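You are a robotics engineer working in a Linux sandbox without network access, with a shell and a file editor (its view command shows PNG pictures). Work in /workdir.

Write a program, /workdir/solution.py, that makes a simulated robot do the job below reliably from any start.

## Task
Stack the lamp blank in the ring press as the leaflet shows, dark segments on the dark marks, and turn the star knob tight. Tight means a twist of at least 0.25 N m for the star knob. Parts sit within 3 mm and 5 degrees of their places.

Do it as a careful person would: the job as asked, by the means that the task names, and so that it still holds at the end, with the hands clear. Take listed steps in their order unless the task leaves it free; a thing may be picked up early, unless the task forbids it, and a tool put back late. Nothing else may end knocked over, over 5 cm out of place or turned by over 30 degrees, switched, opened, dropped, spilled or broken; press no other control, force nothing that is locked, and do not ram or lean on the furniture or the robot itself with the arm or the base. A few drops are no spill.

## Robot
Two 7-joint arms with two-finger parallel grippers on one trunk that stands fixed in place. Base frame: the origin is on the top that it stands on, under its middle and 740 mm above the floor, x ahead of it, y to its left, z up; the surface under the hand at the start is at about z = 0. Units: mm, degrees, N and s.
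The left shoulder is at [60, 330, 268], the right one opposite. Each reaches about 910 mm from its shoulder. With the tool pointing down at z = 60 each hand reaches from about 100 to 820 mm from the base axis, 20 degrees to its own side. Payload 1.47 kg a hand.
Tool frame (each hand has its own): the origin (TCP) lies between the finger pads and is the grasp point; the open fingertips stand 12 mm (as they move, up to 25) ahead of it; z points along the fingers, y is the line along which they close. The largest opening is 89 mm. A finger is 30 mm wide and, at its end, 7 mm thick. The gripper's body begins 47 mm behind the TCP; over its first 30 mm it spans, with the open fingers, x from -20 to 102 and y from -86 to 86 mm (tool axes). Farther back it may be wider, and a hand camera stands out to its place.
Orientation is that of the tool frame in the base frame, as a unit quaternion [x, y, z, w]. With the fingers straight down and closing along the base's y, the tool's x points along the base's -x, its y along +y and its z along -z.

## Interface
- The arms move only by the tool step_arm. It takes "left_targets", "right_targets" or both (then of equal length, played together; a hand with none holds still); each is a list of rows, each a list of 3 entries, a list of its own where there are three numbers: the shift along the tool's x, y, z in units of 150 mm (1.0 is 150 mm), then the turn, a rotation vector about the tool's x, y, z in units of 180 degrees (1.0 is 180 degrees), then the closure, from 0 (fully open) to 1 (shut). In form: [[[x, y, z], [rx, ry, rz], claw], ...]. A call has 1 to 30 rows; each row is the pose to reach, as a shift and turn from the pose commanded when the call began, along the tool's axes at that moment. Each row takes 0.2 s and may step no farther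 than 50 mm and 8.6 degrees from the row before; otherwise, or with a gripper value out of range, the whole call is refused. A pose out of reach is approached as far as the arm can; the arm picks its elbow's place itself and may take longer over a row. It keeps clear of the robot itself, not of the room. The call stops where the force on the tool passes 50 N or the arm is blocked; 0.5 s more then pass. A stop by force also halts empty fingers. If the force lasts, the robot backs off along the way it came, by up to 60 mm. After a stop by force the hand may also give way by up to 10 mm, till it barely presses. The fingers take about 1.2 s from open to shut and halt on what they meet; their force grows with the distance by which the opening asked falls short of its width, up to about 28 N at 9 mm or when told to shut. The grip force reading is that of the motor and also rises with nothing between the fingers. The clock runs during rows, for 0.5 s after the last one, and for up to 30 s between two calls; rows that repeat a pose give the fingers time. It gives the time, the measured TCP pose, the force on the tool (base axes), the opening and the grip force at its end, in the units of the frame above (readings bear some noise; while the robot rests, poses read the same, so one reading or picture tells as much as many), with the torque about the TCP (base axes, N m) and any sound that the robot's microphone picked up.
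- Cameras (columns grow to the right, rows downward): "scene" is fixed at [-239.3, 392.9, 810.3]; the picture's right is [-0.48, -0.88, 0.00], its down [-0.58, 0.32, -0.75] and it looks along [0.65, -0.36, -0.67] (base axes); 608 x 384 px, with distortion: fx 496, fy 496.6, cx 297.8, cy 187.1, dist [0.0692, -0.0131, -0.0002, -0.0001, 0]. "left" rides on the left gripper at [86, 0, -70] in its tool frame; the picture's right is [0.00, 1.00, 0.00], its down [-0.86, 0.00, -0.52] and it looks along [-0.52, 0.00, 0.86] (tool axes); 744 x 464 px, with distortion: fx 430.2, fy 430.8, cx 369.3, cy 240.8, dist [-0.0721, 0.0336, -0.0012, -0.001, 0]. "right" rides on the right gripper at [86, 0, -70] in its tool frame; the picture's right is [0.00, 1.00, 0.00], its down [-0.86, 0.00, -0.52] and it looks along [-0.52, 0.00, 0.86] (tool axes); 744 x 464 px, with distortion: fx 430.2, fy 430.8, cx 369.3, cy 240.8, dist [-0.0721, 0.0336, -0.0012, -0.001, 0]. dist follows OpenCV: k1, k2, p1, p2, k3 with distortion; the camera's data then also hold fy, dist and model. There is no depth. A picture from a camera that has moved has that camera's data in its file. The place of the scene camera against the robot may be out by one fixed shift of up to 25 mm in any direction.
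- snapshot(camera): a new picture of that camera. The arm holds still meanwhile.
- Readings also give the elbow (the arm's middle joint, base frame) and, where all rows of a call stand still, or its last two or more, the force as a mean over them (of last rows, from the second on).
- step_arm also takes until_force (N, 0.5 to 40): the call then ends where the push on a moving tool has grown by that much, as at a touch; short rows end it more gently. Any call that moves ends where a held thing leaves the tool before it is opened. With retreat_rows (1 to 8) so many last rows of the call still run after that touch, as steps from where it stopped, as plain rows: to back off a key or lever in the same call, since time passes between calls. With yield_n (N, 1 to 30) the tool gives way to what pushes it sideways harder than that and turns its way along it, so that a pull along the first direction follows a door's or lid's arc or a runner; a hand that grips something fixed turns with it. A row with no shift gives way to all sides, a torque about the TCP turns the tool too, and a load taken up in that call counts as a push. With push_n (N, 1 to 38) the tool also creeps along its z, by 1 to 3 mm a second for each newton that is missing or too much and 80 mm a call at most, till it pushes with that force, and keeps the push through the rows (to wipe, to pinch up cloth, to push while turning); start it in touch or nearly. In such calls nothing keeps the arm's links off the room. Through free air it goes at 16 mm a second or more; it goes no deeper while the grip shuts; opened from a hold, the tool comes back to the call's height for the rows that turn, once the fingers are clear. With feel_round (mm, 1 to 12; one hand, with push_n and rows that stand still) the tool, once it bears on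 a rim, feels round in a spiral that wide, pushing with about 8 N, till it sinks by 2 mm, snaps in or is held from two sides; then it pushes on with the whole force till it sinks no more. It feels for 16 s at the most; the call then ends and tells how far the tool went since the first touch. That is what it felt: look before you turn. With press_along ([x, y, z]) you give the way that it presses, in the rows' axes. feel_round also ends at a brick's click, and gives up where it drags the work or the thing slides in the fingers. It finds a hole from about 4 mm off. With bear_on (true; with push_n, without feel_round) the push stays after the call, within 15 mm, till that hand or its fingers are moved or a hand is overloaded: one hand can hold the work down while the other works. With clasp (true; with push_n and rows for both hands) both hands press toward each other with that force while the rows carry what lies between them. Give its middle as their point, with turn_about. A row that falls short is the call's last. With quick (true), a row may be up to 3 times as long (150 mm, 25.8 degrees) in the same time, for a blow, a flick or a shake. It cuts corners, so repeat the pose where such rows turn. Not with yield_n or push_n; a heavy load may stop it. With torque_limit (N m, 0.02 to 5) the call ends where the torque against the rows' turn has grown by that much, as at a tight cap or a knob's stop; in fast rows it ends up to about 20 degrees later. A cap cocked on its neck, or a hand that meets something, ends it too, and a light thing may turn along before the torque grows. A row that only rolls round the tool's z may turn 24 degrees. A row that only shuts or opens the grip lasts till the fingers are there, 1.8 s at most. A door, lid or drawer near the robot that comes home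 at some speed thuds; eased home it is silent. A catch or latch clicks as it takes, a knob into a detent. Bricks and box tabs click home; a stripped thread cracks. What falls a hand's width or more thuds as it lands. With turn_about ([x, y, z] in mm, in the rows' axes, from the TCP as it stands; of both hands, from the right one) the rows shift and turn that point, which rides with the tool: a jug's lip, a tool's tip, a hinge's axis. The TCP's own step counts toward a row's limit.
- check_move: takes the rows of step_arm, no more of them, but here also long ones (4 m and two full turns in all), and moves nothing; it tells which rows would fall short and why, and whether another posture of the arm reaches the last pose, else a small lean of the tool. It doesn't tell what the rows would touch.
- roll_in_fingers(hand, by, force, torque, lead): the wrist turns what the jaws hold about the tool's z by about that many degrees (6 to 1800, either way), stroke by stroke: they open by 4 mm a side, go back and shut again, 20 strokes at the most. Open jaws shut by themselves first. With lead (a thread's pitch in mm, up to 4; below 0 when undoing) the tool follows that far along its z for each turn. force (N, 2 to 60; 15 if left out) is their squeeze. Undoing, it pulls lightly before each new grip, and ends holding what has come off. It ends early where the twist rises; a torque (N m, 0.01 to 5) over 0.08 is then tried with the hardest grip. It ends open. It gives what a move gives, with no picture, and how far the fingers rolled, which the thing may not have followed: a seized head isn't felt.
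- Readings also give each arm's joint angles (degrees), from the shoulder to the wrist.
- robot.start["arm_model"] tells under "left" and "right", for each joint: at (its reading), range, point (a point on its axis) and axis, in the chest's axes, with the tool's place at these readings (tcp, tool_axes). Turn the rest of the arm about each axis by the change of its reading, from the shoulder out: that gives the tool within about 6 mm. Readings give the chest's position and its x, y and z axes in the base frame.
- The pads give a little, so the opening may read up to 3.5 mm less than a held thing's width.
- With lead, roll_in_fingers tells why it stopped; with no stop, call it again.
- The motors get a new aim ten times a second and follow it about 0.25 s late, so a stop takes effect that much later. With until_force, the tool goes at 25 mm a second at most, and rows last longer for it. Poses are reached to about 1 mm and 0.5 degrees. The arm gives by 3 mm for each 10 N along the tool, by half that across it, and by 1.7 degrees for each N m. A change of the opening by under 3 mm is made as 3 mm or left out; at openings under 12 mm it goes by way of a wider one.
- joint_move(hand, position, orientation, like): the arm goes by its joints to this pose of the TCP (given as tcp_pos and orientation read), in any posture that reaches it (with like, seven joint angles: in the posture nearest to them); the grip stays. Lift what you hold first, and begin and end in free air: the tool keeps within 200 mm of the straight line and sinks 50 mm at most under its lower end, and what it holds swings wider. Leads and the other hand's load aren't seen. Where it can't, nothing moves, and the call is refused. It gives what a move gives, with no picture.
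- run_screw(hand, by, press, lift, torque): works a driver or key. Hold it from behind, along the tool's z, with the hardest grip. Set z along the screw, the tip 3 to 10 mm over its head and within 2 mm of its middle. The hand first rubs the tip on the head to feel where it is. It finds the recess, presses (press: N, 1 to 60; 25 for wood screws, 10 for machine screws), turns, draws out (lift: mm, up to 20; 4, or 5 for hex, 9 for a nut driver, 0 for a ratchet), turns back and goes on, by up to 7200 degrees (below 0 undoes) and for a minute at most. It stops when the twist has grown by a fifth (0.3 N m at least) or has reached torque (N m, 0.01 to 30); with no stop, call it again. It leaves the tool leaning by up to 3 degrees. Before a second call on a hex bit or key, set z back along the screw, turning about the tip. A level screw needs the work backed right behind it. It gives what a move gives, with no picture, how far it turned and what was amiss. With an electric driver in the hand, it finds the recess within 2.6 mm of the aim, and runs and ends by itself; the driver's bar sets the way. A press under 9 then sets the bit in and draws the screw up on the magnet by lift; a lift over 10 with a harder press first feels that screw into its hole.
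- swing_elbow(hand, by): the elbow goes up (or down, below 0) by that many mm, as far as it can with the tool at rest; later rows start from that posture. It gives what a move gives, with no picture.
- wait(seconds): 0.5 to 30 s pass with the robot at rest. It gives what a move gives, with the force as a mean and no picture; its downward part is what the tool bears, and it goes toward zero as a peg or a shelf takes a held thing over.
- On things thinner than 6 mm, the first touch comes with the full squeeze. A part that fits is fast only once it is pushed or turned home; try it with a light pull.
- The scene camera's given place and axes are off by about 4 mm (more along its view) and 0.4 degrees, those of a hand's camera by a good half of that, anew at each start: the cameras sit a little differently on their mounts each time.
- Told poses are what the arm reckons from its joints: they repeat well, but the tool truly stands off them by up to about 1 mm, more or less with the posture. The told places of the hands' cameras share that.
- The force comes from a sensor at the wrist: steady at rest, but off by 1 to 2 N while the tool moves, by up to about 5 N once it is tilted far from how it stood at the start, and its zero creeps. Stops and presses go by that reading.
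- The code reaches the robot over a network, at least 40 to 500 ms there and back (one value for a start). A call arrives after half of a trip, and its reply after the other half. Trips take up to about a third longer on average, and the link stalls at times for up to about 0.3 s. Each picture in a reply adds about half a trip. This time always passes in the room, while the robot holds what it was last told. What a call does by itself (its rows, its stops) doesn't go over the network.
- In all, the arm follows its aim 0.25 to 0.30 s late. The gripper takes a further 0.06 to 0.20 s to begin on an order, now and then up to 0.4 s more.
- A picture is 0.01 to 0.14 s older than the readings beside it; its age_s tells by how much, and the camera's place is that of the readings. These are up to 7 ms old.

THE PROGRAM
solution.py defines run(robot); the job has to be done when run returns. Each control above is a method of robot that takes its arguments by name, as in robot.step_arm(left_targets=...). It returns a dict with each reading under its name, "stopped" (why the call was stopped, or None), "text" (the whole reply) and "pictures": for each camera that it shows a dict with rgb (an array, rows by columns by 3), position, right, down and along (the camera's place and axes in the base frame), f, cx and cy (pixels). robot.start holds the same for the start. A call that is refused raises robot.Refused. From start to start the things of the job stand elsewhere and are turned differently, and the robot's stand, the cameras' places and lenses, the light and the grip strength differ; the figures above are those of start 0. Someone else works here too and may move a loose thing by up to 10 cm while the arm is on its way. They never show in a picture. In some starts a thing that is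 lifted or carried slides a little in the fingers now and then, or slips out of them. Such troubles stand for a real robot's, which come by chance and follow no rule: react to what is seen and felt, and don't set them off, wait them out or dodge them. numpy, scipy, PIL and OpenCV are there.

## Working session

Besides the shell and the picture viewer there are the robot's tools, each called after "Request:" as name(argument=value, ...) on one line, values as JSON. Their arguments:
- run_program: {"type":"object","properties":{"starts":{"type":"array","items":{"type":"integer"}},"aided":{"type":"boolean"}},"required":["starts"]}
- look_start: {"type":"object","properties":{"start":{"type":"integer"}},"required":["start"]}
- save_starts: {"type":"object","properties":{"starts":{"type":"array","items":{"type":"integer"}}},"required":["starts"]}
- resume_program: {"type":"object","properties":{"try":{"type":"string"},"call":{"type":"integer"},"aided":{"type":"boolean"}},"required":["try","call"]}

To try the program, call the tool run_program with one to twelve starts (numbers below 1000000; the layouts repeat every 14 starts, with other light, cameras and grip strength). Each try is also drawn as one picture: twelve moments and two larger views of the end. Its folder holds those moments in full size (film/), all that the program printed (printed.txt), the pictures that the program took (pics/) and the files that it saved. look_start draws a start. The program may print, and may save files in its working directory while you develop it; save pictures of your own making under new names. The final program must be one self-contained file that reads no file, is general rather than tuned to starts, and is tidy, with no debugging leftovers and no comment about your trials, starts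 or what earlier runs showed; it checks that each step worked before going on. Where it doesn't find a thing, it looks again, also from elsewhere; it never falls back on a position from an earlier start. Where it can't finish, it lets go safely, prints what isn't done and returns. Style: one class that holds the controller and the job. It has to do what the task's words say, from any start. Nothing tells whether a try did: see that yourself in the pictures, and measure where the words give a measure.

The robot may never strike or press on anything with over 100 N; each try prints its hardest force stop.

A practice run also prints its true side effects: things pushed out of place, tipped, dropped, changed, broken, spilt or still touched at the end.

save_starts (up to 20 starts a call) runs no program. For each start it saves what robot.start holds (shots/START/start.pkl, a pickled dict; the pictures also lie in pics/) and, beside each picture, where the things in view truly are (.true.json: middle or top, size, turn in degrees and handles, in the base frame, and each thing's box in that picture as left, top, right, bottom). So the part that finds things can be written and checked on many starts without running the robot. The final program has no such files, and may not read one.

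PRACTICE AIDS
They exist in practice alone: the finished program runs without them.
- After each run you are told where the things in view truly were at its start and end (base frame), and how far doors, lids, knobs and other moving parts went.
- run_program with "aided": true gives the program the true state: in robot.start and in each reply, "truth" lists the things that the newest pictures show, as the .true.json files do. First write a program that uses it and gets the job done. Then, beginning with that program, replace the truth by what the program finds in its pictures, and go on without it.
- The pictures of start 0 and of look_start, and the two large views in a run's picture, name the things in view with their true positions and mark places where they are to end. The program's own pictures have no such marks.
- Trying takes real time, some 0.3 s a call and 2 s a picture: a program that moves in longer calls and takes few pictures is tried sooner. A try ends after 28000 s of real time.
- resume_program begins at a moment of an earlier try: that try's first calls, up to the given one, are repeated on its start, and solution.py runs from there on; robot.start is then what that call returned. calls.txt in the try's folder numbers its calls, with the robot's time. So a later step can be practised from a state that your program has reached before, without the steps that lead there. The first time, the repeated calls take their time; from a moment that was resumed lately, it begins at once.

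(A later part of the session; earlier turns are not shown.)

```bash
cd /workdir && cat src/a_geo.py src/e_plan.py
```

```text
"""Stacks the lamp blank in the ring press and turns the star knob tight.

Lengths are in mm, angles in degrees, forces in N; a pose is a 4 x 4 matrix in the base frame.
"""
from types import SimpleNamespace as Record

import cv2
import numpy as np
from scipy.spatial.transform import Rotation

# ---------------------------------------------------------------- the press and the parts

PLATE_HALF, PLATE_TOP, FENCE_TOP, ROD_RADIUS, ROD_TOP = (115.0, 105.0), 18.0, 25.3, 5.0, 160.5
HUB_APOTHEM, FENCE_INNER, FENCE_OUTER, SLOT_RADIUS = 44.0, 76.0, 88.0, 60.0
TAN_OCTANT = np.tan(np.pi / 8)
HOLE_RADIUS = 5.4

# Colours are ranges of brightness (the table's is 1), of red over green and of green over blue.
DARK_WOOD, PALE_WOOD = ((0.1, 1.25), (0.065, 0.21), (0.02, 0.22)), ((0.7, 2.6), (-0.01, 0.1), (0.05, 0.26))
KINDS = {
    'dark segment': Record(width=30.0, height=26.0, colour=DARK_WOOD),
    'pale segment': Record(width=30.0, height=26.0, colour=PALE_WOOD),
    'shoulder disc': Record(width=53.0, height=36.0, colour=((0.1, 1.4), (0.13, 0.33), (0.09, 0.36))),
    'large ring': Record(width=58.0, height=20.0, colour=PALE_WOOD),
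    'middle ring': Record(width=50.0, height=20.0, colour=((0.2, 1.4), (0.21, 0.5), (0.0, 0.22))),
    'small ring': Record(width=42.0, height=20.0, colour=DARK_WOOD),
    'washer': Record(width=36.0, height=9.0, colour=((0.3, 3.0), (-0.08, 0.08), (-0.08, 0.15))),
    'star knob': Record(width=56.0, height=30.0, colour=((0.0, 0.7), (-0.06, 0.1), (-0.06, 0.14))),
}
ORDER = ['dark segment'] * 4 + ['pale segment'] * 4 + list(KINDS)[2:]
WOODEN = list(KINDS)[:6]
DISC_RADIUS, DISC_PLATE = 78.0, 16.0
KNOB_TIP, KNOB_VALLEY, KNOB_HUB, KNOB_NECK = 27.5, 19.0, 11.0, 15.0
THREAD_PITCH = 1.5
CARD_WIDTH, CARD_FACE, CARD_FOOT, CARD_FOLD = 420.0, 290.0, 193.0, 60.0

# ---------------------------------------------------------------- the robot

HANDS = ('left', 'right')
SHOULDER = {'left': np.array([60.0, 330.0, 268.0]), 'right': np.array([60.0, -330.0, 268.0])}
JOINT_SIGN = {'left': np.array([-1, 1, -1, 1, -1, 1, -1.0]), 'right': np.ones(7)}
JOINT_RANGE = np.array([[-175, 175], [-116, 118], [-175, 175], [-3, 181], [-175, 175], [-95, 178], [-175, 175.0]])
UPPER_ARM, FOREARM, HAND = np.array([52.5, 0, 293]), np.array([-77.5, 0, 342.5]), np.array([-76, 0, 246.8])
FULL_OPENING = 89.0
CAMERA_PLACE, CAMERA_AXIS = np.array([85.7, 0, -70.3]), np.array([-0.52, 0, 0.854])

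# Balls that cover the left arm: link, centre in the link's axes, radius. The right arm is its mirror image.
ARM_BALLS = np.array([
    (0, 0, 0, -215, 58), (0, 0, 0, -150, 55), (0, 0, 0, -80, 55), (0, 0, 0, 0, 56), (0, 0, -45, 0, 54),
    (1, 0, -82, 0, 60), (1, 0, -84, 55, 54), (1, 0, -82, 105, 54), (1, 0, -45, 105, 52), (1, 0, 0, 105, 56),
    (1, 0, 0, 165, 50), (2, -52, 0, -85, 48), (2, -42, -5, -42, 50), (2, 0, 0, 0, 50), (3, 0, 62, 0, 54),
    (3, -40, 68, 45, 46), (3, -77, 60, 92, 52), (3, -77, 0, 95, 50), (3, -77, 0, 150, 46), (4, 0, 0, -150, 46),
    (4, 0, 25, -100, 42), (4, 0, 50, -52, 38), (4, 0, 48, 0, 44), (5, 0, 0, 0, 44), (5, -40, 0, 5, 48),
    (5, -76, 0, 0, 50), (5, -76, 0, 50, 44), (5, -76, 0, 90, 42)], float)
BALL_LINK = ARM_BALLS[:, 0].astype(int)


# ---------------------------------------------------------------- geometry

def turn(axis, angle):
    """Rotation matrices about axis 0, 1 or 2 for any array of angles."""
    angle = np.radians(angle)
    i, j = (axis + 1) % 3, (axis + 2) % 3
    out = np.zeros(np.shape(angle) + (3, 3))
    out[..., axis, axis] = 1
    out[..., i, i] = out[..., j, j] = np.cos(angle)
    out[..., j, i] = np.sin(angle)
    out[..., i, j] = -out[..., j, i]
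    return out


def wrap(angle, period=360.0):
    return (angle + period / 2) % period - period / 2


def norm(vectors):
    return np.sqrt((np.asarray(vectors) ** 2).sum(-1))


def pose(place=(0, 0, 0), axes=np.eye(3)):
    out = np.eye(4)
    out[:3, :3], out[:3, 3] = axes, place
    return out


def flat_pose(x, y, yaw=0.0, z=0.0):
    return pose((x, y, z), turn(2, yaw))


def twist_pose(six):
    return pose(six[:3], Rotation.from_rotvec(six[3:], degrees=True).as_matrix())


def inverse(frame):
    return pose(-frame[:3, 3] @ frame[:3, :3], frame[:3, :3].T)


def carry(frame, points):
    return np.asarray(points, float) @ frame[:3, :3].T + frame[:3, 3]


def shifted(frame, by):
    return pose(frame[:3, 3] + by, frame[:3, :3])


def raised(frame, by):
    return shifted(frame, (0, 0, by))


def yaw_of(frame):
    return np.degrees(np.arctan2(frame[1, 0], frame[0, 0]))


def tilt_of(frame):
    return np.degrees(np.arccos(np.clip(frame[2, 2], -1, 1)))


def turn_between(one, other):
    return np.degrees(np.arccos(np.clip(((one[:3, :3] * other[:3, :3]).sum() - 1) / 2, -1, 1)))


def moved_by(one, other):
    """How far a part's rim moves from one pose to another."""
    corners = box_corners((-20, -20, 0), (20, 20, 25))
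    return norm(carry(one, corners) - carry(other, corners)).max()


def apart(one, other):
    """Distance of two poses as seen from above."""
    return norm(one[:2, 3] - other[:2, 3])


def tool_axes(yaw, lean=0.0):
    """Fingers down; a positive lean tips the hand toward yaw, which brings its camera over the fingertips."""
    return turn(2, yaw) @ np.diag([-1.0, 1.0, -1.0]) @ turn(1, lean)


def circle(radius, count=24):
    angle = np.arange(count) * 2 * np.pi / count
    return np.stack([np.cos(angle), np.sin(angle)], 1) * np.reshape(radius, (-1, 1))


def oblong(half_x, half_y):
    return np.array([(-1, -1), (1, -1), (1, 1), (-1, 1.0)]) * (half_x, half_y)


def octagon(apothem):
    return circle(apothem / np.cos(np.pi / 8), 8) @ turn(2, 22.5)[:2, :2].T


def trapezium(inner, outer, inset=0.0):
    near, far = inner * TAN_OCTANT - inset, outer * TAN_OCTANT - inset
    return np.array([(inner, -near), (outer, -far), (outer, far), (inner, near)])


def at_height(outline, z):
    return np.c_[outline, np.full(len(outline), z)]


def prisms(kind):
    """A part's shape from its foot up, as (outline, bottom, top). A segment's x points away from the rod."""
    size = KINDS[kind]
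    if 'segment' in kind:
        return [(trapezium(45, 75) - (SLOT_RADIUS, 0), 0, size.height)]
    if kind == 'shoulder disc':
        return [(circle(DISC_RADIUS, 48), 0, DISC_PLATE), (circle(size.width / 2, 36), DISC_PLATE, size.height)]
    if kind == 'star knob':
        lobes = np.tile([KNOB_TIP, KNOB_TIP - 1.2, KNOB_VALLEY + 1, KNOB_VALLEY, KNOB_VALLEY + 1, KNOB_TIP - 1.2], 6)
        return [(circle(KNOB_HUB), 0, KNOB_NECK), (circle(lobes, 36), KNOB_NECK, size.height)]
    return [(circle(size.width / 2, 36), 0, size.height)]


def box_corners(low, high):
    return np.array([(x, y, z) for x in (low[0], high[0]) for y in (low[1], high[1]) for z in (low[2], high[2])], float)


# ---------------------------------------------------------------- kinematics

def link_frames(hand, joints):
    """Origins and axes of the seven links; the last is the tool frame."""
    angles = np.asarray(joints, float) * JOINT_SIGN[hand] + (0, 0, 0, 0, 0, 0, 180)
    axes = [turn(2, angles[..., 0])]
    for k in range(1, 7):
        axes.append(axes[-1] @ turn(2 - k % 2, angles[..., k]))
    shoulder = SHOULDER[hand] + 0 * angles[..., :3]
    elbow = shoulder + axes[2] @ UPPER_ARM
    wrist = elbow + axes[3] @ FOREARM
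    tcp = wrist + axes[5] @ HAND
    return np.stack([shoulder, shoulder, elbow, elbow, wrist, wrist, tcp], -2), np.stack(axes, -3)


def tool_pose(hand, joints):
    origins, axes = link_frames(hand, joints)
    return pose(origins[6], axes[6])


def postures(hand, tool, rolls=np.arange(-168, 169, 3.0), margin=6.0):
    """All sets of joint angles that reach a tool pose, for the given values of the last joint."""
    t7 = rolls * JOINT_SIGN[hand][6]
    r6 = tool[:3, :3] @ turn(2, -t7 - 180)
    back = np.einsum('nij,ni->nj', r6, SHOULDER[hand] - tool[:3, 3] + r6 @ HAND)
    upper, fore = norm(UPPER_ARM), norm(FOREARM)
    cosine = (norm(back) ** 2 - upper ** 2 - fore ** 2) / (2 * upper * fore)
    t7, r6, back, cosine = (a[np.abs(cosine) < 1] for a in (t7, r6, back, cosine))
    t4 = np.degrees(np.arccos(cosine) + np.arctan2(UPPER_ARM[0], UPPER_ARM[2]) - np.arctan2(FOREARM[0], FOREARM[2]))
    chord = -(FOREARM + turn(1, -t4) @ UPPER_ARM)
    cosine = chord[:, 2] / np.hypot(back[:, 0], back[:, 2])
    t7, r6, back, t4, chord, cosine = (np.concatenate([a[np.abs(cosine) < 1]] * 2)
                                       for a in (t7, r6, back, t4, chord, cosine))
    t6 = np.degrees(np.arccos(cosine) * np.repeat([1, -1], len(t7) // 2) - np.arctan2(back[:, 0], back[:, 2]))
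    t6 = wrap(t6 - 40) + 40
    back = np.einsum('nij,nj->ni', turn(1, t6), back)
    t5 = wrap(np.degrees(np.arctan2(0, chord[:, 0]) - np.arctan2(back[:, 1], back[:, 0])))
    r3 = r6 @ turn(1, -t6) @ turn(2, -t5) @ turn(1, -t4)
    t1 = np.degrees(np.arctan2(r3[:, 1, 2], r3[:, 0, 2]))
    t2 = np.degrees(np.arccos(np.clip(r3[:, 2, 2], -1, 1)))
    t3 = np.degrees(np.arctan2(r3[:, 2, 1], -r3[:, 2, 0]))
    joints = np.vstack([np.c_[t1, t2, t3, t4, t5, t6, t7],
                        np.c_[wrap(t1 + 180), -t2, wrap(t3 + 180), t4, t5, t6, t7]]) * JOINT_SIGN[hand]
    return joints[((joints > JOINT_RANGE[:, 0] + margin) & (joints < JOINT_RANGE[:, 1] - margin)).all(1)]


def fingertip(opening):
    """How far the fingertips stand ahead of the TCP."""
    return -30 + np.sqrt(55 ** 2 - (opening / 2 - 9) ** 2)


def finger_boxes(opening):
    """The two fingers and their linkages as boxes (low corner, high corner) in tool axes."""
    tip, inner = fingertip(opening), opening / 2
    boxes = []
    for half, near, far, back, front in ((15, 0, 7, 11, 0), (15, 0, 14, 41, 11), (9, 2, 28, 56, 38), (8, 8, 42, 68, 52),
                                         (8, 16, 55 - 0.13 * opening, 86, 66)):
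        for side in (1, -1):
            low, high = sorted((side * (inner + near), side * (inner + far)))
            boxes.append(((-half, low, tip - back), (half, high, tip - front)))
    return boxes


BODY_BOXES = [((-20, -52, -80), (27, 52, -47)), ((-56, -30, -120), (-20, 30, -80)), ((-32, -50, -150), (36, 50, -80)),
              ((72, -14, -98), (106, 14, -68)), ((36, -12, -128), (76, 12, -92))]


def arm_balls(hand, joints):
    origins, axes = link_frames(hand, joints)
    local = ARM_BALLS[:, 1:4] * (1, 1 if hand == 'left' else -1, 1)
    return origins[..., BALL_LINK, :] + np.einsum('...nij,nj->...ni', axes[..., BALL_LINK, :, :], local)


# ---------------------------------------------------------------- obstacles

def solid(frame, half, radius=0.0):
    """A box whose upright edges are rounded; with no width, a cylinder of that radius."""
    return Record(frame=frame, half=np.array(half, float), radius=radius)


def post(x, y, radius, top, bottom=0.0):
    return solid(flat_pose(x, y, z=(top + bottom) / 2), (0, 0, (top - bottom) / 2), radius)


def gap_to(body, points):
    """Signed distance of points from a solid."""
    beyond = np.abs((points - body.frame[:3, 3]) @ body.frame[:3, :3]) - body.half
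    x, y, z = beyond[..., 0], beyond[..., 1], beyond[..., 2]
    side = np.hypot(np.maximum(x, 0), np.maximum(y, 0)) + np.minimum(np.maximum(x, y), 0) - body.radius
    return np.hypot(np.maximum(side, 0), np.maximum(z, 0)) + np.minimum(np.maximum(side, z), 0)


def solid_corners(body):
    rim = np.vstack([circle(body.radius, 12) + body.half[:2] * (i, j) for i in (1, -1) for j in (1, -1)])
    return carry(body.frame, np.vstack([at_height(rim, body.half[2]), at_height(rim, -body.half[2])]))


def part_solids(kind, frame):
    if 'segment' in kind:
        return [solid(frame @ pose((0, 0, 13)), (15, 31, 13))]
    return [solid(frame @ pose((0, 0, (top + bottom) / 2)), (0, 0, (top - bottom) / 2), norm(outline).max())
            for outline, bottom, top in prisms(kind)]


def press_solids(frame):
    x, y = frame[:2, 3]
    return [solid(raised(frame, PLATE_TOP / 2), (*PLATE_HALF, PLATE_TOP / 2)),
            post(x, y, FENCE_OUTER + 7, FENCE_TOP), post(x, y, ROD_RADIUS, ROD_TOP)]


def card_solids(frame):
    """The leaflet: a foot along its -x from the fold, which is its y axis, and a face that leans over the foot."""
    face = frame @ pose((0, 0, 7), turn(1, CARD_FOLD))
    return [solid(face @ pose((-CARD_FACE / 2, 0, 0)), (CARD_FACE / 2, CARD_WIDTH / 2, 3)),
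            solid(frame @ pose((-CARD_FOOT / 2, 0, 1)), (CARD_FOOT / 2, CARD_WIDTH / 2, 2))]


TRUNK = [post(0, 0, 46, 48), solid(pose((-10, 0, 78)), (82, 31, 34)),
         solid(pose((-77.5, 0, 410), turn(1, -14.5)), (0, 0, 335), 23), solid(pose((-170, 0, 800)), (80, 80, 80))]
PEDESTALS = {hand: [post(*SHOULDER[hand][:2], 65, 14), post(*SHOULDER[hand][:2], 49, 210),
                    solid(flat_pose(*SHOULDER[hand][:2] - (70, 0), z=35), (30, 25, 25))] for hand in HANDS}


# ---------------------------------------------------------------- keeping clear

JOINT_WEIGHT = np.array([1.0, 1.2, 0.8, 0.8, 0.45, 0.5, 0.25])
TABLE = solid(pose((0, 0, -500)), (3000, 3000, 500))
CEILING = solid(pose((0, 0, 1350)), (3000, 3000, 500))


def hand_balls(opening):
    """Balls that cover a gripper and its camera, as rows of centre (tool axes) and radius."""
    side = np.array([(0, 24, -126, 42), (3, 27, -75, 42), (0, opening / 2 + 28, -52, 26), (0, opening / 2 + 10, -20, 23),
                     (0, opening / 2 + 5, fingertip(opening) - 12, 20)])
    return np.vstack([side, side * (1, -1, 1, 1), [(-32, 0, -100, 42), (89, 0, -83, 27), (56, 0, -110, 29)]])


def load_balls(bodies):
    """Balls that cover held solids, which are given in tool axes."""
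    rows = []
    for body in bodies:
        half = body.half + (body.radius, body.radius, 0)
        counts = np.ceil(half / 22).astype(int)
        cells = (np.indices(counts).reshape(3, -1).T * 2 + 1 - counts) * half / counts
        cells = cells[gap_to(solid(np.eye(4), body.half, body.radius), cells) < 2]
        rows.append(np.c_[carry(body.frame, cells), np.full(len(cells), 0.8 * norm(half / counts))])
    return np.vstack(rows + [np.zeros((0, 4))])


def hand_points(opening):
    """Points that cover the surface of a gripper and its camera, in tool axes."""
    points = []
    for low, high in finger_boxes(opening) + BODY_BOXES:
        lines = [np.linspace(a, b, int((b - a) / 9) + 2) for a, b in zip(low, high)]
        grid = np.stack(np.meshgrid(*lines), -1).reshape(-1, 3)
        points.append(grid[((grid == low) | (grid == high)).any(1)])
    return np.vstack(points)


def all_balls(hand, joints, carried):
    """Centres and radii of the balls of an arm and of those that it carries."""
    origins, axes = link_frames(hand, joints)
    centres = origins[..., None, 6, :] + np.einsum('...ij,nj->...ni', axes[..., 6, :, :], carried[:, :3])
    return np.concatenate([arm_balls(hand, joints), centres], -2), np.r_[ARM_BALLS[:, 4], carried[:, 3]]


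def make_gauge(hand, keep_off, carried, other=None):
    """A function that tells, for sets of joint angles, by how much each ball is farther than need be from each
    obstacle. keep_off lists (solid, distance); other holds the balls of the other arm."""
    links = np.r_[BALL_LINK, np.full(len(carried), 6)]
    moving = np.arange(len(links)) > 3
    one, two = np.nonzero((links[:, None] < 2) & (links > 3) | (links[:, None] == 3) & (links == 6))

    def gauge(joints):
        centres, radii = all_balls(hand, np.atleast_2d(joints), carried)
        slack = [norm(centres[:, one] - centres[:, two]) - radii[one] - radii[two] - 8]
        centres, radii = centres[:, moving], radii[moving]
        slack += [gap_to(body, centres) - radii - distance for body, distance in keep_off]
        if other is not None:
            slack.append((norm(centres[:, :, None] - other[0]) - other[1]).min(2) - radii - 30)
        return np.concatenate(slack, 1)
    return gauge


def joint_distance(one, other):
    return norm((np.asarray(one) - other) * JOINT_WEIGHT)


def strain(joints):
    """A cost for joints near their stops and for an arm near full stretch."""
    room = np.minimum(joints - JOINT_RANGE[:, 0], JOINT_RANGE[:, 1] - joints)
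    return (np.maximum(32 - room, 0) ** 2).sum(-1) / 12 + np.maximum(50 - joints[..., 3], 0) ** 2 / 10


def find_path(gauge, start, goals, random, rounds=500):
    """Joint angles that lead by straight steps from start to one of the goals, or None.

    What is too near an obstacle at either end may stay that near, but come no nearer.
    """
    floor = np.minimum(0, np.minimum(gauge(start)[0], gauge(goals).min(0)) - 1.5)

    def free_part(a, b):
        line = np.linspace(a, b, int(joint_distance(a, b) / 1.5) + 2)[1:]
        blocked = np.flatnonzero((gauge(line) < floor).any(1))
        return line if len(blocked) == 0 else line[:max(blocked[0] - 1, 0)], len(blocked) == 0

    def grow(tree, target):
        near = tree[int(np.argmin(joint_distance([path[-1] for path in tree], target)))]
        line, whole = free_part(near[-1], target)
        if len(line):
            tree.append(near + [line[-1]])
        return len(line) > 0, whole

    for goal in goals:
        if free_part(start, goal)[1]:
            return [start, goal]
    trees = [[[start]], [[goal] for goal in goals]]
    for k in range(rounds):
        between = start + (goals[random.integers(len(goals))] - start) * random.random()
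        target = between + random.normal(size=7) * min(8 + 0.25 * k, 70) / JOINT_WEIGHT ** 0.5
        one, other = trees[k % 2], trees[1 - k % 2]
        if grow(one, np.clip(target, JOINT_RANGE[:, 0] + 12, JOINT_RANGE[:, 1] - 12))[0] and grow(other, one[-1][-1])[1]:
            path = trees[0][-1] + trees[1][-1][-2::-1]
            break
    else:
        return None
    for _ in range(40):
        if len(path) > 2:
            i, j = sorted(random.choice(len(path) - 1, 2, replace=False))
            a, b = (path[n] + (path[n + 1] - path[n]) * random.random() for n in (i, j))
            if free_part(a, b)[1]:
                path = path[:i + 1] + [a, b] + path[j + 1:]
    short = [0]
    while short[-1] < len(path) - 1:
        short.append(next(j for j in range(len(path) - 1, short[-1], -1)
                          if j == short[-1] + 1 or free_part(path[short[-1]], path[j])[1]))
    return [path[n] for n in short]


def hand_gap(tools, points, bodies):
    """The least distance of tool points from solids, on the straight way through some tool poses."""
    cloud = [carry(tools[0], points)]
    for start, end in zip(tools, tools[1:]):
        count = int(norm(end[:3, 3] - start[:3, 3]) / 14) + 1
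        cloud += list(np.linspace(carry(start, points), carry(end, points), count + 1)[1:])
    cloud = np.vstack(cloud)
    middle = (cloud.min(0) + cloud.max(0)) / 2
    extent = norm(cloud - middle).max()
    return min([gap_to(body, cloud).min() for body in bodies if gap_to(body, middle) < extent + 20], default=20.0)


# ---------------------------------------------------------------- grips

def make_grip(kind, centre, across, width, lean, depth):
    """A grip that closes along the direction across, with the pads' lowest corner that deep under the part's top.
    Its tool pose is in the part's frame; the middle of what the pads cover lies at centre."""
    axes = tool_axes(across - 90, lean)
    x, back = np.meshgrid(np.linspace(-15, 15, 31), np.arange(41.0))
    pad = np.c_[x.ravel(), 0 * x.ravel(), fingertip(width) - back.ravel()] @ axes.T
    lowest = pad[:, 2].min()
    covered = pad[pad[:, 2] < lowest + depth]
    middle = (covered.min(0) + covered.max(0)) / 2
    return Record(tool=pose((*(centre - middle[:2]), KINDS[kind].height - depth - lowest), axes), width=width, lean=lean)


def fitting_grips(kind):
    """The grips with which a part can be put in the press; the hand leans so that it passes the rod."""
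    size, middle = KINDS[kind], np.zeros(2)
    if 'segment' in kind:
        return [make_grip(kind, middle, across, size.width, lean, 15.5) for across in (0, 180) for lean in (36, 45)]
    if kind == 'star knob':
        return [make_grip(kind, middle, 30, size.width, 0, 16)]
    return [make_grip(kind, middle, 0, size.width, lean, min(size.height - 1.8, 17)) for lean in (41, 50)]


def fetching_grips(kind):
    """All grips that can move a part about the table."""
    size = KINDS[kind]
    holds = [(np.zeros(2), 30 if kind == 'star knob' else 0, size.width)]
    if 'segment' in kind:
        holds = [(np.array(centre), across + half_turn, width) for half_turn in (0, 180) for centre, across, width in
                 (((0, 0), 0, 30), ((4, 4.6), 67.5, 57.4), ((4, -4.6), 112.5, 57.4), ((13, 0), 90, 62))]
    depth = min(size.height - 1.8, 17 if kind == 'shoulder disc' else 21)
    return [make_grip(kind, *hold, lean, depth) for hold in holds for lean in (-25, 0, 20, 38, 48, 56, 63)]


def symmetries(kind, step=20):
    """Turns about the upright that leave a part looking the same."""
    return (0,) if 'segment' in kind else range(0, 360, 60) if kind == 'star knob' else range(0, 360, step)
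```

```bash
cd /workdir && cat src/f_job.py
```

```text
# ---------------------------------------------------------------- the job

HOVER = 62.0
STROKE = 210.0
TRAVEL_COST = 0.4


class LampBlankJob:
    """Looks round, plans each move against what it has seen, and builds the stack part by part."""

    def __init__(self, robot):
        self.robot, self.state = robot, robot.start
        self.random = np.random.default_rng(1)
        self.closure = {hand: 0.0 for hand in HANDS}
        self.mounts = {hand: np.zeros(6) for hand in HANDS}
        self.grey = {hand: np.float32(1) for hand in HANDS}
        self.press = self.sides = self.card = self.held = None
        self.loose, self.stack, self.sightings = [], [], []
        self.unseen, self.last_loss = np.zeros((0, 3)), None

    # ------------------------------------------------------------ readings

    def tool(self, hand):
        return pose(self.state[hand + '_tcp_pos'], Rotation.from_quat(self.state[hand + '_orientation']).as_matrix())

    def joints(self, hand):
        return np.array(self.state[hand + '_joint angles'], float)

    def opening(self, hand):
        return float(self.state[hand + '_opening'])

    def force(self, hand):
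        return np.array(self.state[hand + '_wrist_force'], float)

    def wound(self, hand):
        """The last joint's angle, counted as a roll of the tool."""
        return self.joints(hand)[6] * JOINT_SIGN[hand][6]

    # ------------------------------------------------------------ moving

    def rows_to(self, hand, goals, step):
        """Rows that lead in straight lines through some tool poses."""
        rows, last = [], np.zeros(6)
        for goal in goals:
            move = inverse(self.tool(hand)) @ goal
            end = np.r_[move[:3, 3], Rotation.from_matrix(move[:3, :3]).as_rotvec(degrees=True)]
            count = int(max(norm((end - last)[:3]) / step, norm((end - last)[3:]) / 8)) + 1
            rows += [[list(row[:3] / 150), list(row[3:] / 180), self.closure[hand]]
                     for row in np.linspace(last, end, count + 1)[1:]]
            last = end
        return rows

    def slide(self, hand, *goals, step=25.0, **stops):
        """Moves the tool straight through some poses; tells whether it got there without a stop."""
        self.state = self.robot.step_arm(**{hand + '_targets': self.rows_to(hand, goals, step)[:30]}, **stops)
        return not self.state['stopped'] and norm(self.tool(hand)[:3, 3] - goals[-1][:3, 3]) < 4

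    def roll(self, hand, by, step=21.0, **stops):
        """Turns the tool about its own z, which is clockwise where it points down."""
        angles = np.linspace(0, by, int(abs(by) / step) + 2)[1:]
        rows = [[[0, 0, 0], [0, 0, angle / 180], self.closure[hand]] for angle in angles]
        self.state = self.robot.step_arm(**{hand + '_targets': rows}, **stops)

    def set_jaws(self, hand, opening):
        self.closure[hand] = float(np.clip(1 - opening / FULL_OPENING, 0, 1))
        self.state = self.robot.step_arm(**{hand + '_targets': [[[0, 0, 0], [0, 0, 0], self.closure[hand]]]})

    def swing(self, hand, joints, splits=3):
        """One move by the joints, made in halves if it is refused; tells whether the arm came to stand as planned."""
        goal = tool_pose(hand, joints)
        try:
            self.state = self.robot.joint_move(hand=hand, position=list(goal[:3, 3]), like=list(joints),
                                               orientation=list(Rotation.from_matrix(goal[:3, :3]).as_quat()))
        except self.robot.Refused:
            halfway = (self.joints(hand) + joints) / 2
            return splits > 0 and self.swing(hand, halfway, splits - 1) and self.swing(hand, joints, splits - 1)
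        astray = norm(arm_balls(hand, self.joints(hand)) - arm_balls(hand, joints)).max()
        return not self.state['stopped'] and astray < 45 and norm(self.tool(hand)[:3, 3] - goal[:3, 3]) < 5

    def follow(self, hand, path):
        """Follows a path in pieces so short that the arm's own way between their ends is the planned one."""
        for start, end in zip(path, path[1:]):
            tcp = link_frames(hand, np.linspace(start, end, 20))[0][:, 6]
            pieces = max(np.abs((end - start) / (40, 30, 40, 40, 60, 50, 150)).max(), norm(np.diff(tcp, axis=0)).sum() / 260)
            if not all(self.swing(hand, joints) for joints in np.linspace(start, end, int(pieces) + 2)[1:]):
                return False
        return True

    def travel(self, hand, options):
        """Takes the arm round all obstacles to the best of some postures. Gives its index, or None."""
        penalty = np.zeros(len(options.cost))
        for _ in range(4):
            cost = options.cost + penalty + TRAVEL_COST * joint_distance(options.joints, self.joints(hand))
            best = np.argsort(cost)[:8]
            best = best[cost[best] < cost[best[0]] + 25]
            self.make_way(hand, options.joints[best[:1]])
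            gauge = self.gauge(hand)
            best = best[gauge(options.joints[best]).min(1) > -13] if len(best) > 1 else best
            path = find_path(gauge, self.joints(hand), options.joints[best], self.random) if len(best) else None
            if path is not None and self.follow(hand, path):
                return int(np.argmin(joint_distance(options.joints, path[-1])))
            penalty += 80 * np.exp(-(joint_distance(options.joints, options.joints[np.argmin(cost)]) / 25) ** 2)
        return None

    def make_way(self, hand, goals, room=70.0):
        """Folds the other arm away if it stands near the way to some postures."""
        other = HANDS[hand == 'left']
        ways = np.vstack([np.linspace(self.joints(hand), goal, 6) for goal in goals])
        centres, radii = all_balls(hand, ways, self.carried(hand))

        def room_left(joints):
            its_centres, its_radii = all_balls(other, joints, self.carried(other))
            return (norm(centres[:, :, None] - its_centres[11:]) - radii[:, None] - its_radii[11:]).min()

        if room_left(self.joints(other)) < room:
            rests = self.rests(other)
            cost = rests.cost + 4 * np.maximum(room + 90 - np.array([room_left(joints) for joints in rests.joints]), 0)
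            if cost.min() < 4 * (room + 90 - room_left(self.joints(other))):
                cost += TRAVEL_COST * joint_distance(rests.joints, self.joints(other))
                gauge = self.gauge(other)
                for index in np.argsort(cost)[:4]:
                    path = find_path(gauge, self.joints(other), rests.joints[index:index + 1], self.random, 250)
                    if path is not None and self.follow(other, path):
                        break

    def rests(self, hand):
        """Folded postures with the hand well above the table."""
        joints = np.array([(first, second, 0, fourth, 0, sixth, self.joints(hand)[6].clip(-120, 120))
                           for first in range(-150, 151, 15) for second, fourth, sixth in
                           ((-20, 125, 75), (-45, 150, 75), (-5, 115, 70), (-30, 110, 95))], float)
        joints[:, [1, 3, 5]] *= JOINT_SIGN[hand][[1, 3, 5]]
        slack = self.gauge(hand)(joints).min(1)
        return Record(joints=joints, cost=np.maximum(30 - slack, 0) + 1e3 * (slack < -8))

    # ------------------------------------------------------------ what there is to keep clear of

    def card_bodies(self):
        return [] if self.card is None else card_solids(self.card)

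    def stack_bodies(self):
        return [body for part in self.stack for body in part_solids(part.kind, part.frame)]

    def room_bodies(self, hand):
        """Walls and the fixed parts of the robot, each with the distance to keep from it."""
        other = HANDS[hand == 'left']
        fixed = TRUNK + PEDESTALS[other] + PEDESTALS[hand][2:] + [post(*SHOULDER[other][:2], 110, 420, 210)]
        return [(wall, 24) for wall in side_solids(self.press, self.sides)] + [(body, 18) for body in fixed] + [(CEILING, 0)]

    def table_bodies(self):
        """The table, with room for any part that lies on it, and what stands higher on it."""
        x, y = self.press[:2, 3]
        tall = [post(x, y, ROD_RADIUS, ROD_TOP)] + [post(x, y, 84, 45)] * bool(self.stack)
        tall += [body for part in self.stack[8:] for body in part_solids(part.kind, part.frame)]
        return [(TABLE, 42)] + [(body, 15) for body in tall] + [(body, 18) for body in self.card_bodies()]

    def carried(self, hand):
        load = part_solids(self.held.kind, self.held.frame) if self.held and self.held.hand == hand else []
        return np.vstack([hand_balls(self.opening(hand)), load_balls(load)])

    def gauge(self, hand):
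        other = HANDS[hand == 'left']
        return make_gauge(hand, self.room_bodies(hand) + self.table_bodies(), self.carried(hand),
                          all_balls(other, self.joints(other), self.carried(other)))

    # ------------------------------------------------------------ planning

    def approaches(self, hand, ways, opening, bodies, load=()):
        """The postures from which the hand can follow one of some ways, each a list of tool poses, with their costs."""
        carried = np.vstack([hand_balls(opening), load_balls(load)])
        room = make_gauge(hand, self.room_bodies(hand), carried)
        above, low = (make_gauge(hand, self.table_bodies(), balls) for balls in (carried, carried[:0]))
        points, found = hand_points(opening), []
        for index, tools in enumerate(ways):
            last = postures(hand, tools[-1])
            gap = hand_gap(tools, points, bodies) if len(last) else 0
            joints = postures(hand, tools[0])[::2] if gap > 2.5 else []
            if len(joints) == 0:
                continue
            chain, slack = joints, np.minimum(room(joints).min(1), above(joints).min(1) + 30)
            usable, cost = above(joints).min(1) > -11, strain(joints) + 4 * max(9 - gap, 0)
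            for tool in tools[1:]:
                following = np.vstack([postures(hand, tool), np.full(7, 1e3)])
                jumps = joint_distance(chain[:, None], following)
                chain, usable = following[jumps.argmin(1)], usable & (jumps.min(1) < 40)
                slack = np.minimum(slack, np.minimum(room(chain).min(1), low(chain).min(1) + 6))
                cost += strain(chain) / (len(tools) - 1) + 2 * np.maximum(jumps.min(1) - 18, 0)
            cost += np.maximum(30 - slack, 0) ** 2 / 12
            found += [(cost[k], index, joints[k]) for k in np.argsort(cost) if usable[k] and slack[k] > -8][:40]
        found = sorted(found, key=lambda item: item[0])[:360]
        if not found:
            return None
        cost, index, joints = map(np.array, zip(*found))
        return Record(cost=cost, index=index, joints=joints)

    def neighbours(self, but=None):
        """The solids that a hand near the table has to miss."""
        parts = [body for part in self.loose if part is not but for body in part_solids(part.kind, part.frame)]
        grown = [solid(body.frame, body.half + 5, body.radius) for body in self.card_bodies()]
        return parts + grown + press_solids(self.press) + PEDESTALS['left'] + PEDESTALS['right'] + TRUNK[:2]

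    def seats(self, kind):
        """The free places of a kind of part in the press."""
        if 'segment' not in kind:
            top = self.stack[-1].frame[2, 3] + KINDS[self.stack[-1].kind].height
            return [raised(self.press, top)]
        seats = [self.press @ flat_pose(0, 0, 90 * k + 45 * (kind == 'pale segment')) @ pose((SLOT_RADIUS, 0, PLATE_TOP))
                 for k in range(4)]
        return [seat for seat in seats if all(apart(seat, part.frame) > 20 for part in self.stack)]

    @staticmethod
    def way_in(kind, seat):
        """The poses through which a part goes to its seat; the second is the one from which it is aimed.
        Segments come in from outside over the fence, so that they wedge their neighbours apart."""
        if 'segment' in kind:
            return [seat @ pose((out, 0, up)) for out, up in ((30, 80), (12, 46), (6, 32), (6, 10), (0, 10), (0, 0))]
        return [raised(seat, ROD_TOP + above - seat[2, 3]) for above in (45, 20)] + [seat]

    def plan_put(self, hand, kind, in_tool, width, spot=None):
        """Options for taking a held part to a spot on the table or, with none given, to a seat in the press."""
        places = [place @ flat_pose(0, 0, yaw) for place in (self.seats(kind) if spot is None else [spot])
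                  for yaw in (range(0, 360, 20) if kind == 'star knob' else symmetries(kind))]
        ways = [self.way_in(kind, place) if spot is None else [raised(place, HOVER), place] for place in places]
        bodies = self.neighbours() + ([] if spot is None else self.stack_bodies())
        if spot is None:
            bodies = [body for body in bodies if body.frame[2, 3] + body.half[2] > FENCE_TOP + 1]
        options = self.approaches(hand, [[frame @ inverse(in_tool) for frame in way] for way in ways], width + 12,
                                  bodies, part_solids(kind, in_tool))
        if options:
            options.places = places
        return options

    def plan_grip(self, hand, part, grip):
        """Options for taking a part with a grip."""
        tools = [part.frame @ flat_pose(0, 0, yaw) @ grip.tool for yaw in symmetries(part.kind)]
        for play in (18, 9):
            options = self.approaches(hand, [[raised(tool, HOVER), tool] for tool in tools], grip.width + play,
                                      self.neighbours(part) + self.stack_bodies())
            if options:
                options.cost += 40 * (play < 18)
                return Record(**vars(options), hand=hand, part=part, grip=grip, play=play, spot=None)
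        return None

    def best_plan(self, pairs):
        """The cheapest of some pairs of a pick and a put; the pick's costs then include what follows."""
        best = None
        for pick, put in pairs:
            if pick and put:
                onward = (put.cost + TRAVEL_COST * joint_distance(pick.joints[:, None], put.joints)).min(1)
                plan = Record(**{**vars(pick), 'cost': pick.cost + onward})
                plan.total = (plan.cost + TRAVEL_COST * joint_distance(plan.joints, self.joints(plan.hand))).min()
                plan.total += 1.5 * abs(plan.grip.lean - 36)
                best = plan if best is None or plan.total < best.total else best
        return best

    def plan_transfer(self, parts):
        """How to bring one of some like parts into the press: straight, or by way of a spot where it is gripped anew."""
        kind = parts[0].kind
        puts = [(hand, grip, self.plan_put(hand, kind, inverse(grip.tool), grip.width))
                for hand in HANDS for grip in fitting_grips(kind)]
        puts = [entry for entry in puts if entry[2]]

        def straight(part):
            return self.best_plan((self.plan_grip(hand, part, grip), put) for hand, grip, put in puts)

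        plans = [plan for plan in map(straight, parts) if plan]
        if plans:
            return min(plans, key=lambda plan: plan.total)
        for part in parts if puts else ():
            picks = [self.plan_grip(hand, part, grip) for hand in HANDS for grip in fetching_grips(kind)]
            picks = sorted(filter(None, picks), key=lambda pick: pick.cost.min() + abs(pick.grip.lean - 36)
                           + 50 * (pick.grip.width > KINDS[kind].width))[:5]
            for spot in self.spots(part, {hand for hand, _, _ in puts}, picks[0].hand)[:150] if picks else ():
                others, self.loose = self.loose, [other for other in self.loose if other is not part]
                onward = straight(Record(kind=kind, frame=spot))
                plan = onward and onward.cost.min() < min(put.cost.min() for _, _, put in puts) + 90 and self.best_plan(
                    (pick, self.plan_put(pick.hand, kind, inverse(pick.grip.tool), pick.grip.width, spot)) for pick in picks)
                self.loose = others
                if plan:
                    plan.spot = spot
                    return plan
        return None

    def spots(self, part, takers, bringer):
        """Free places on the table, those first that both arms concerned reach with ease."""
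        points = level_grid(flat_pose(300, 0), 600, 30, 10).reshape(-1, 3)
        size = norm(prisms(part.kind)[0][0]).max()
        bodies = self.neighbours(part) + TRUNK
        room = np.min([gap_to(body, points) for body in bodies] + [inside_table(self.press, self.sides, points) - 40], 0) - size

        def unease(hand):
            return np.maximum(np.abs(norm(points[:, :2] - SHOULDER[hand][:2]) - 470) - 90, 0)

        cost = np.min([unease(hand) for hand in takers], 0) + unease(bringer) + 2 * np.maximum(90 - room, 0)
        cost += 0.1 * norm(points - self.press[:3, 3]) + 1e4 * (room < 15)
        chosen = []
        for point in points[np.argsort(cost)[:int((cost < 1e4).sum())]]:
            if len(chosen) < 20 and all(norm(point - other) > 70 for other in chosen):
                chosen.append(point)
        return [flat_pose(*point[:2], yaw) for point in chosen
                for yaw in (range(0, 360, 45) if 'segment' in part.kind else (0,))]
```

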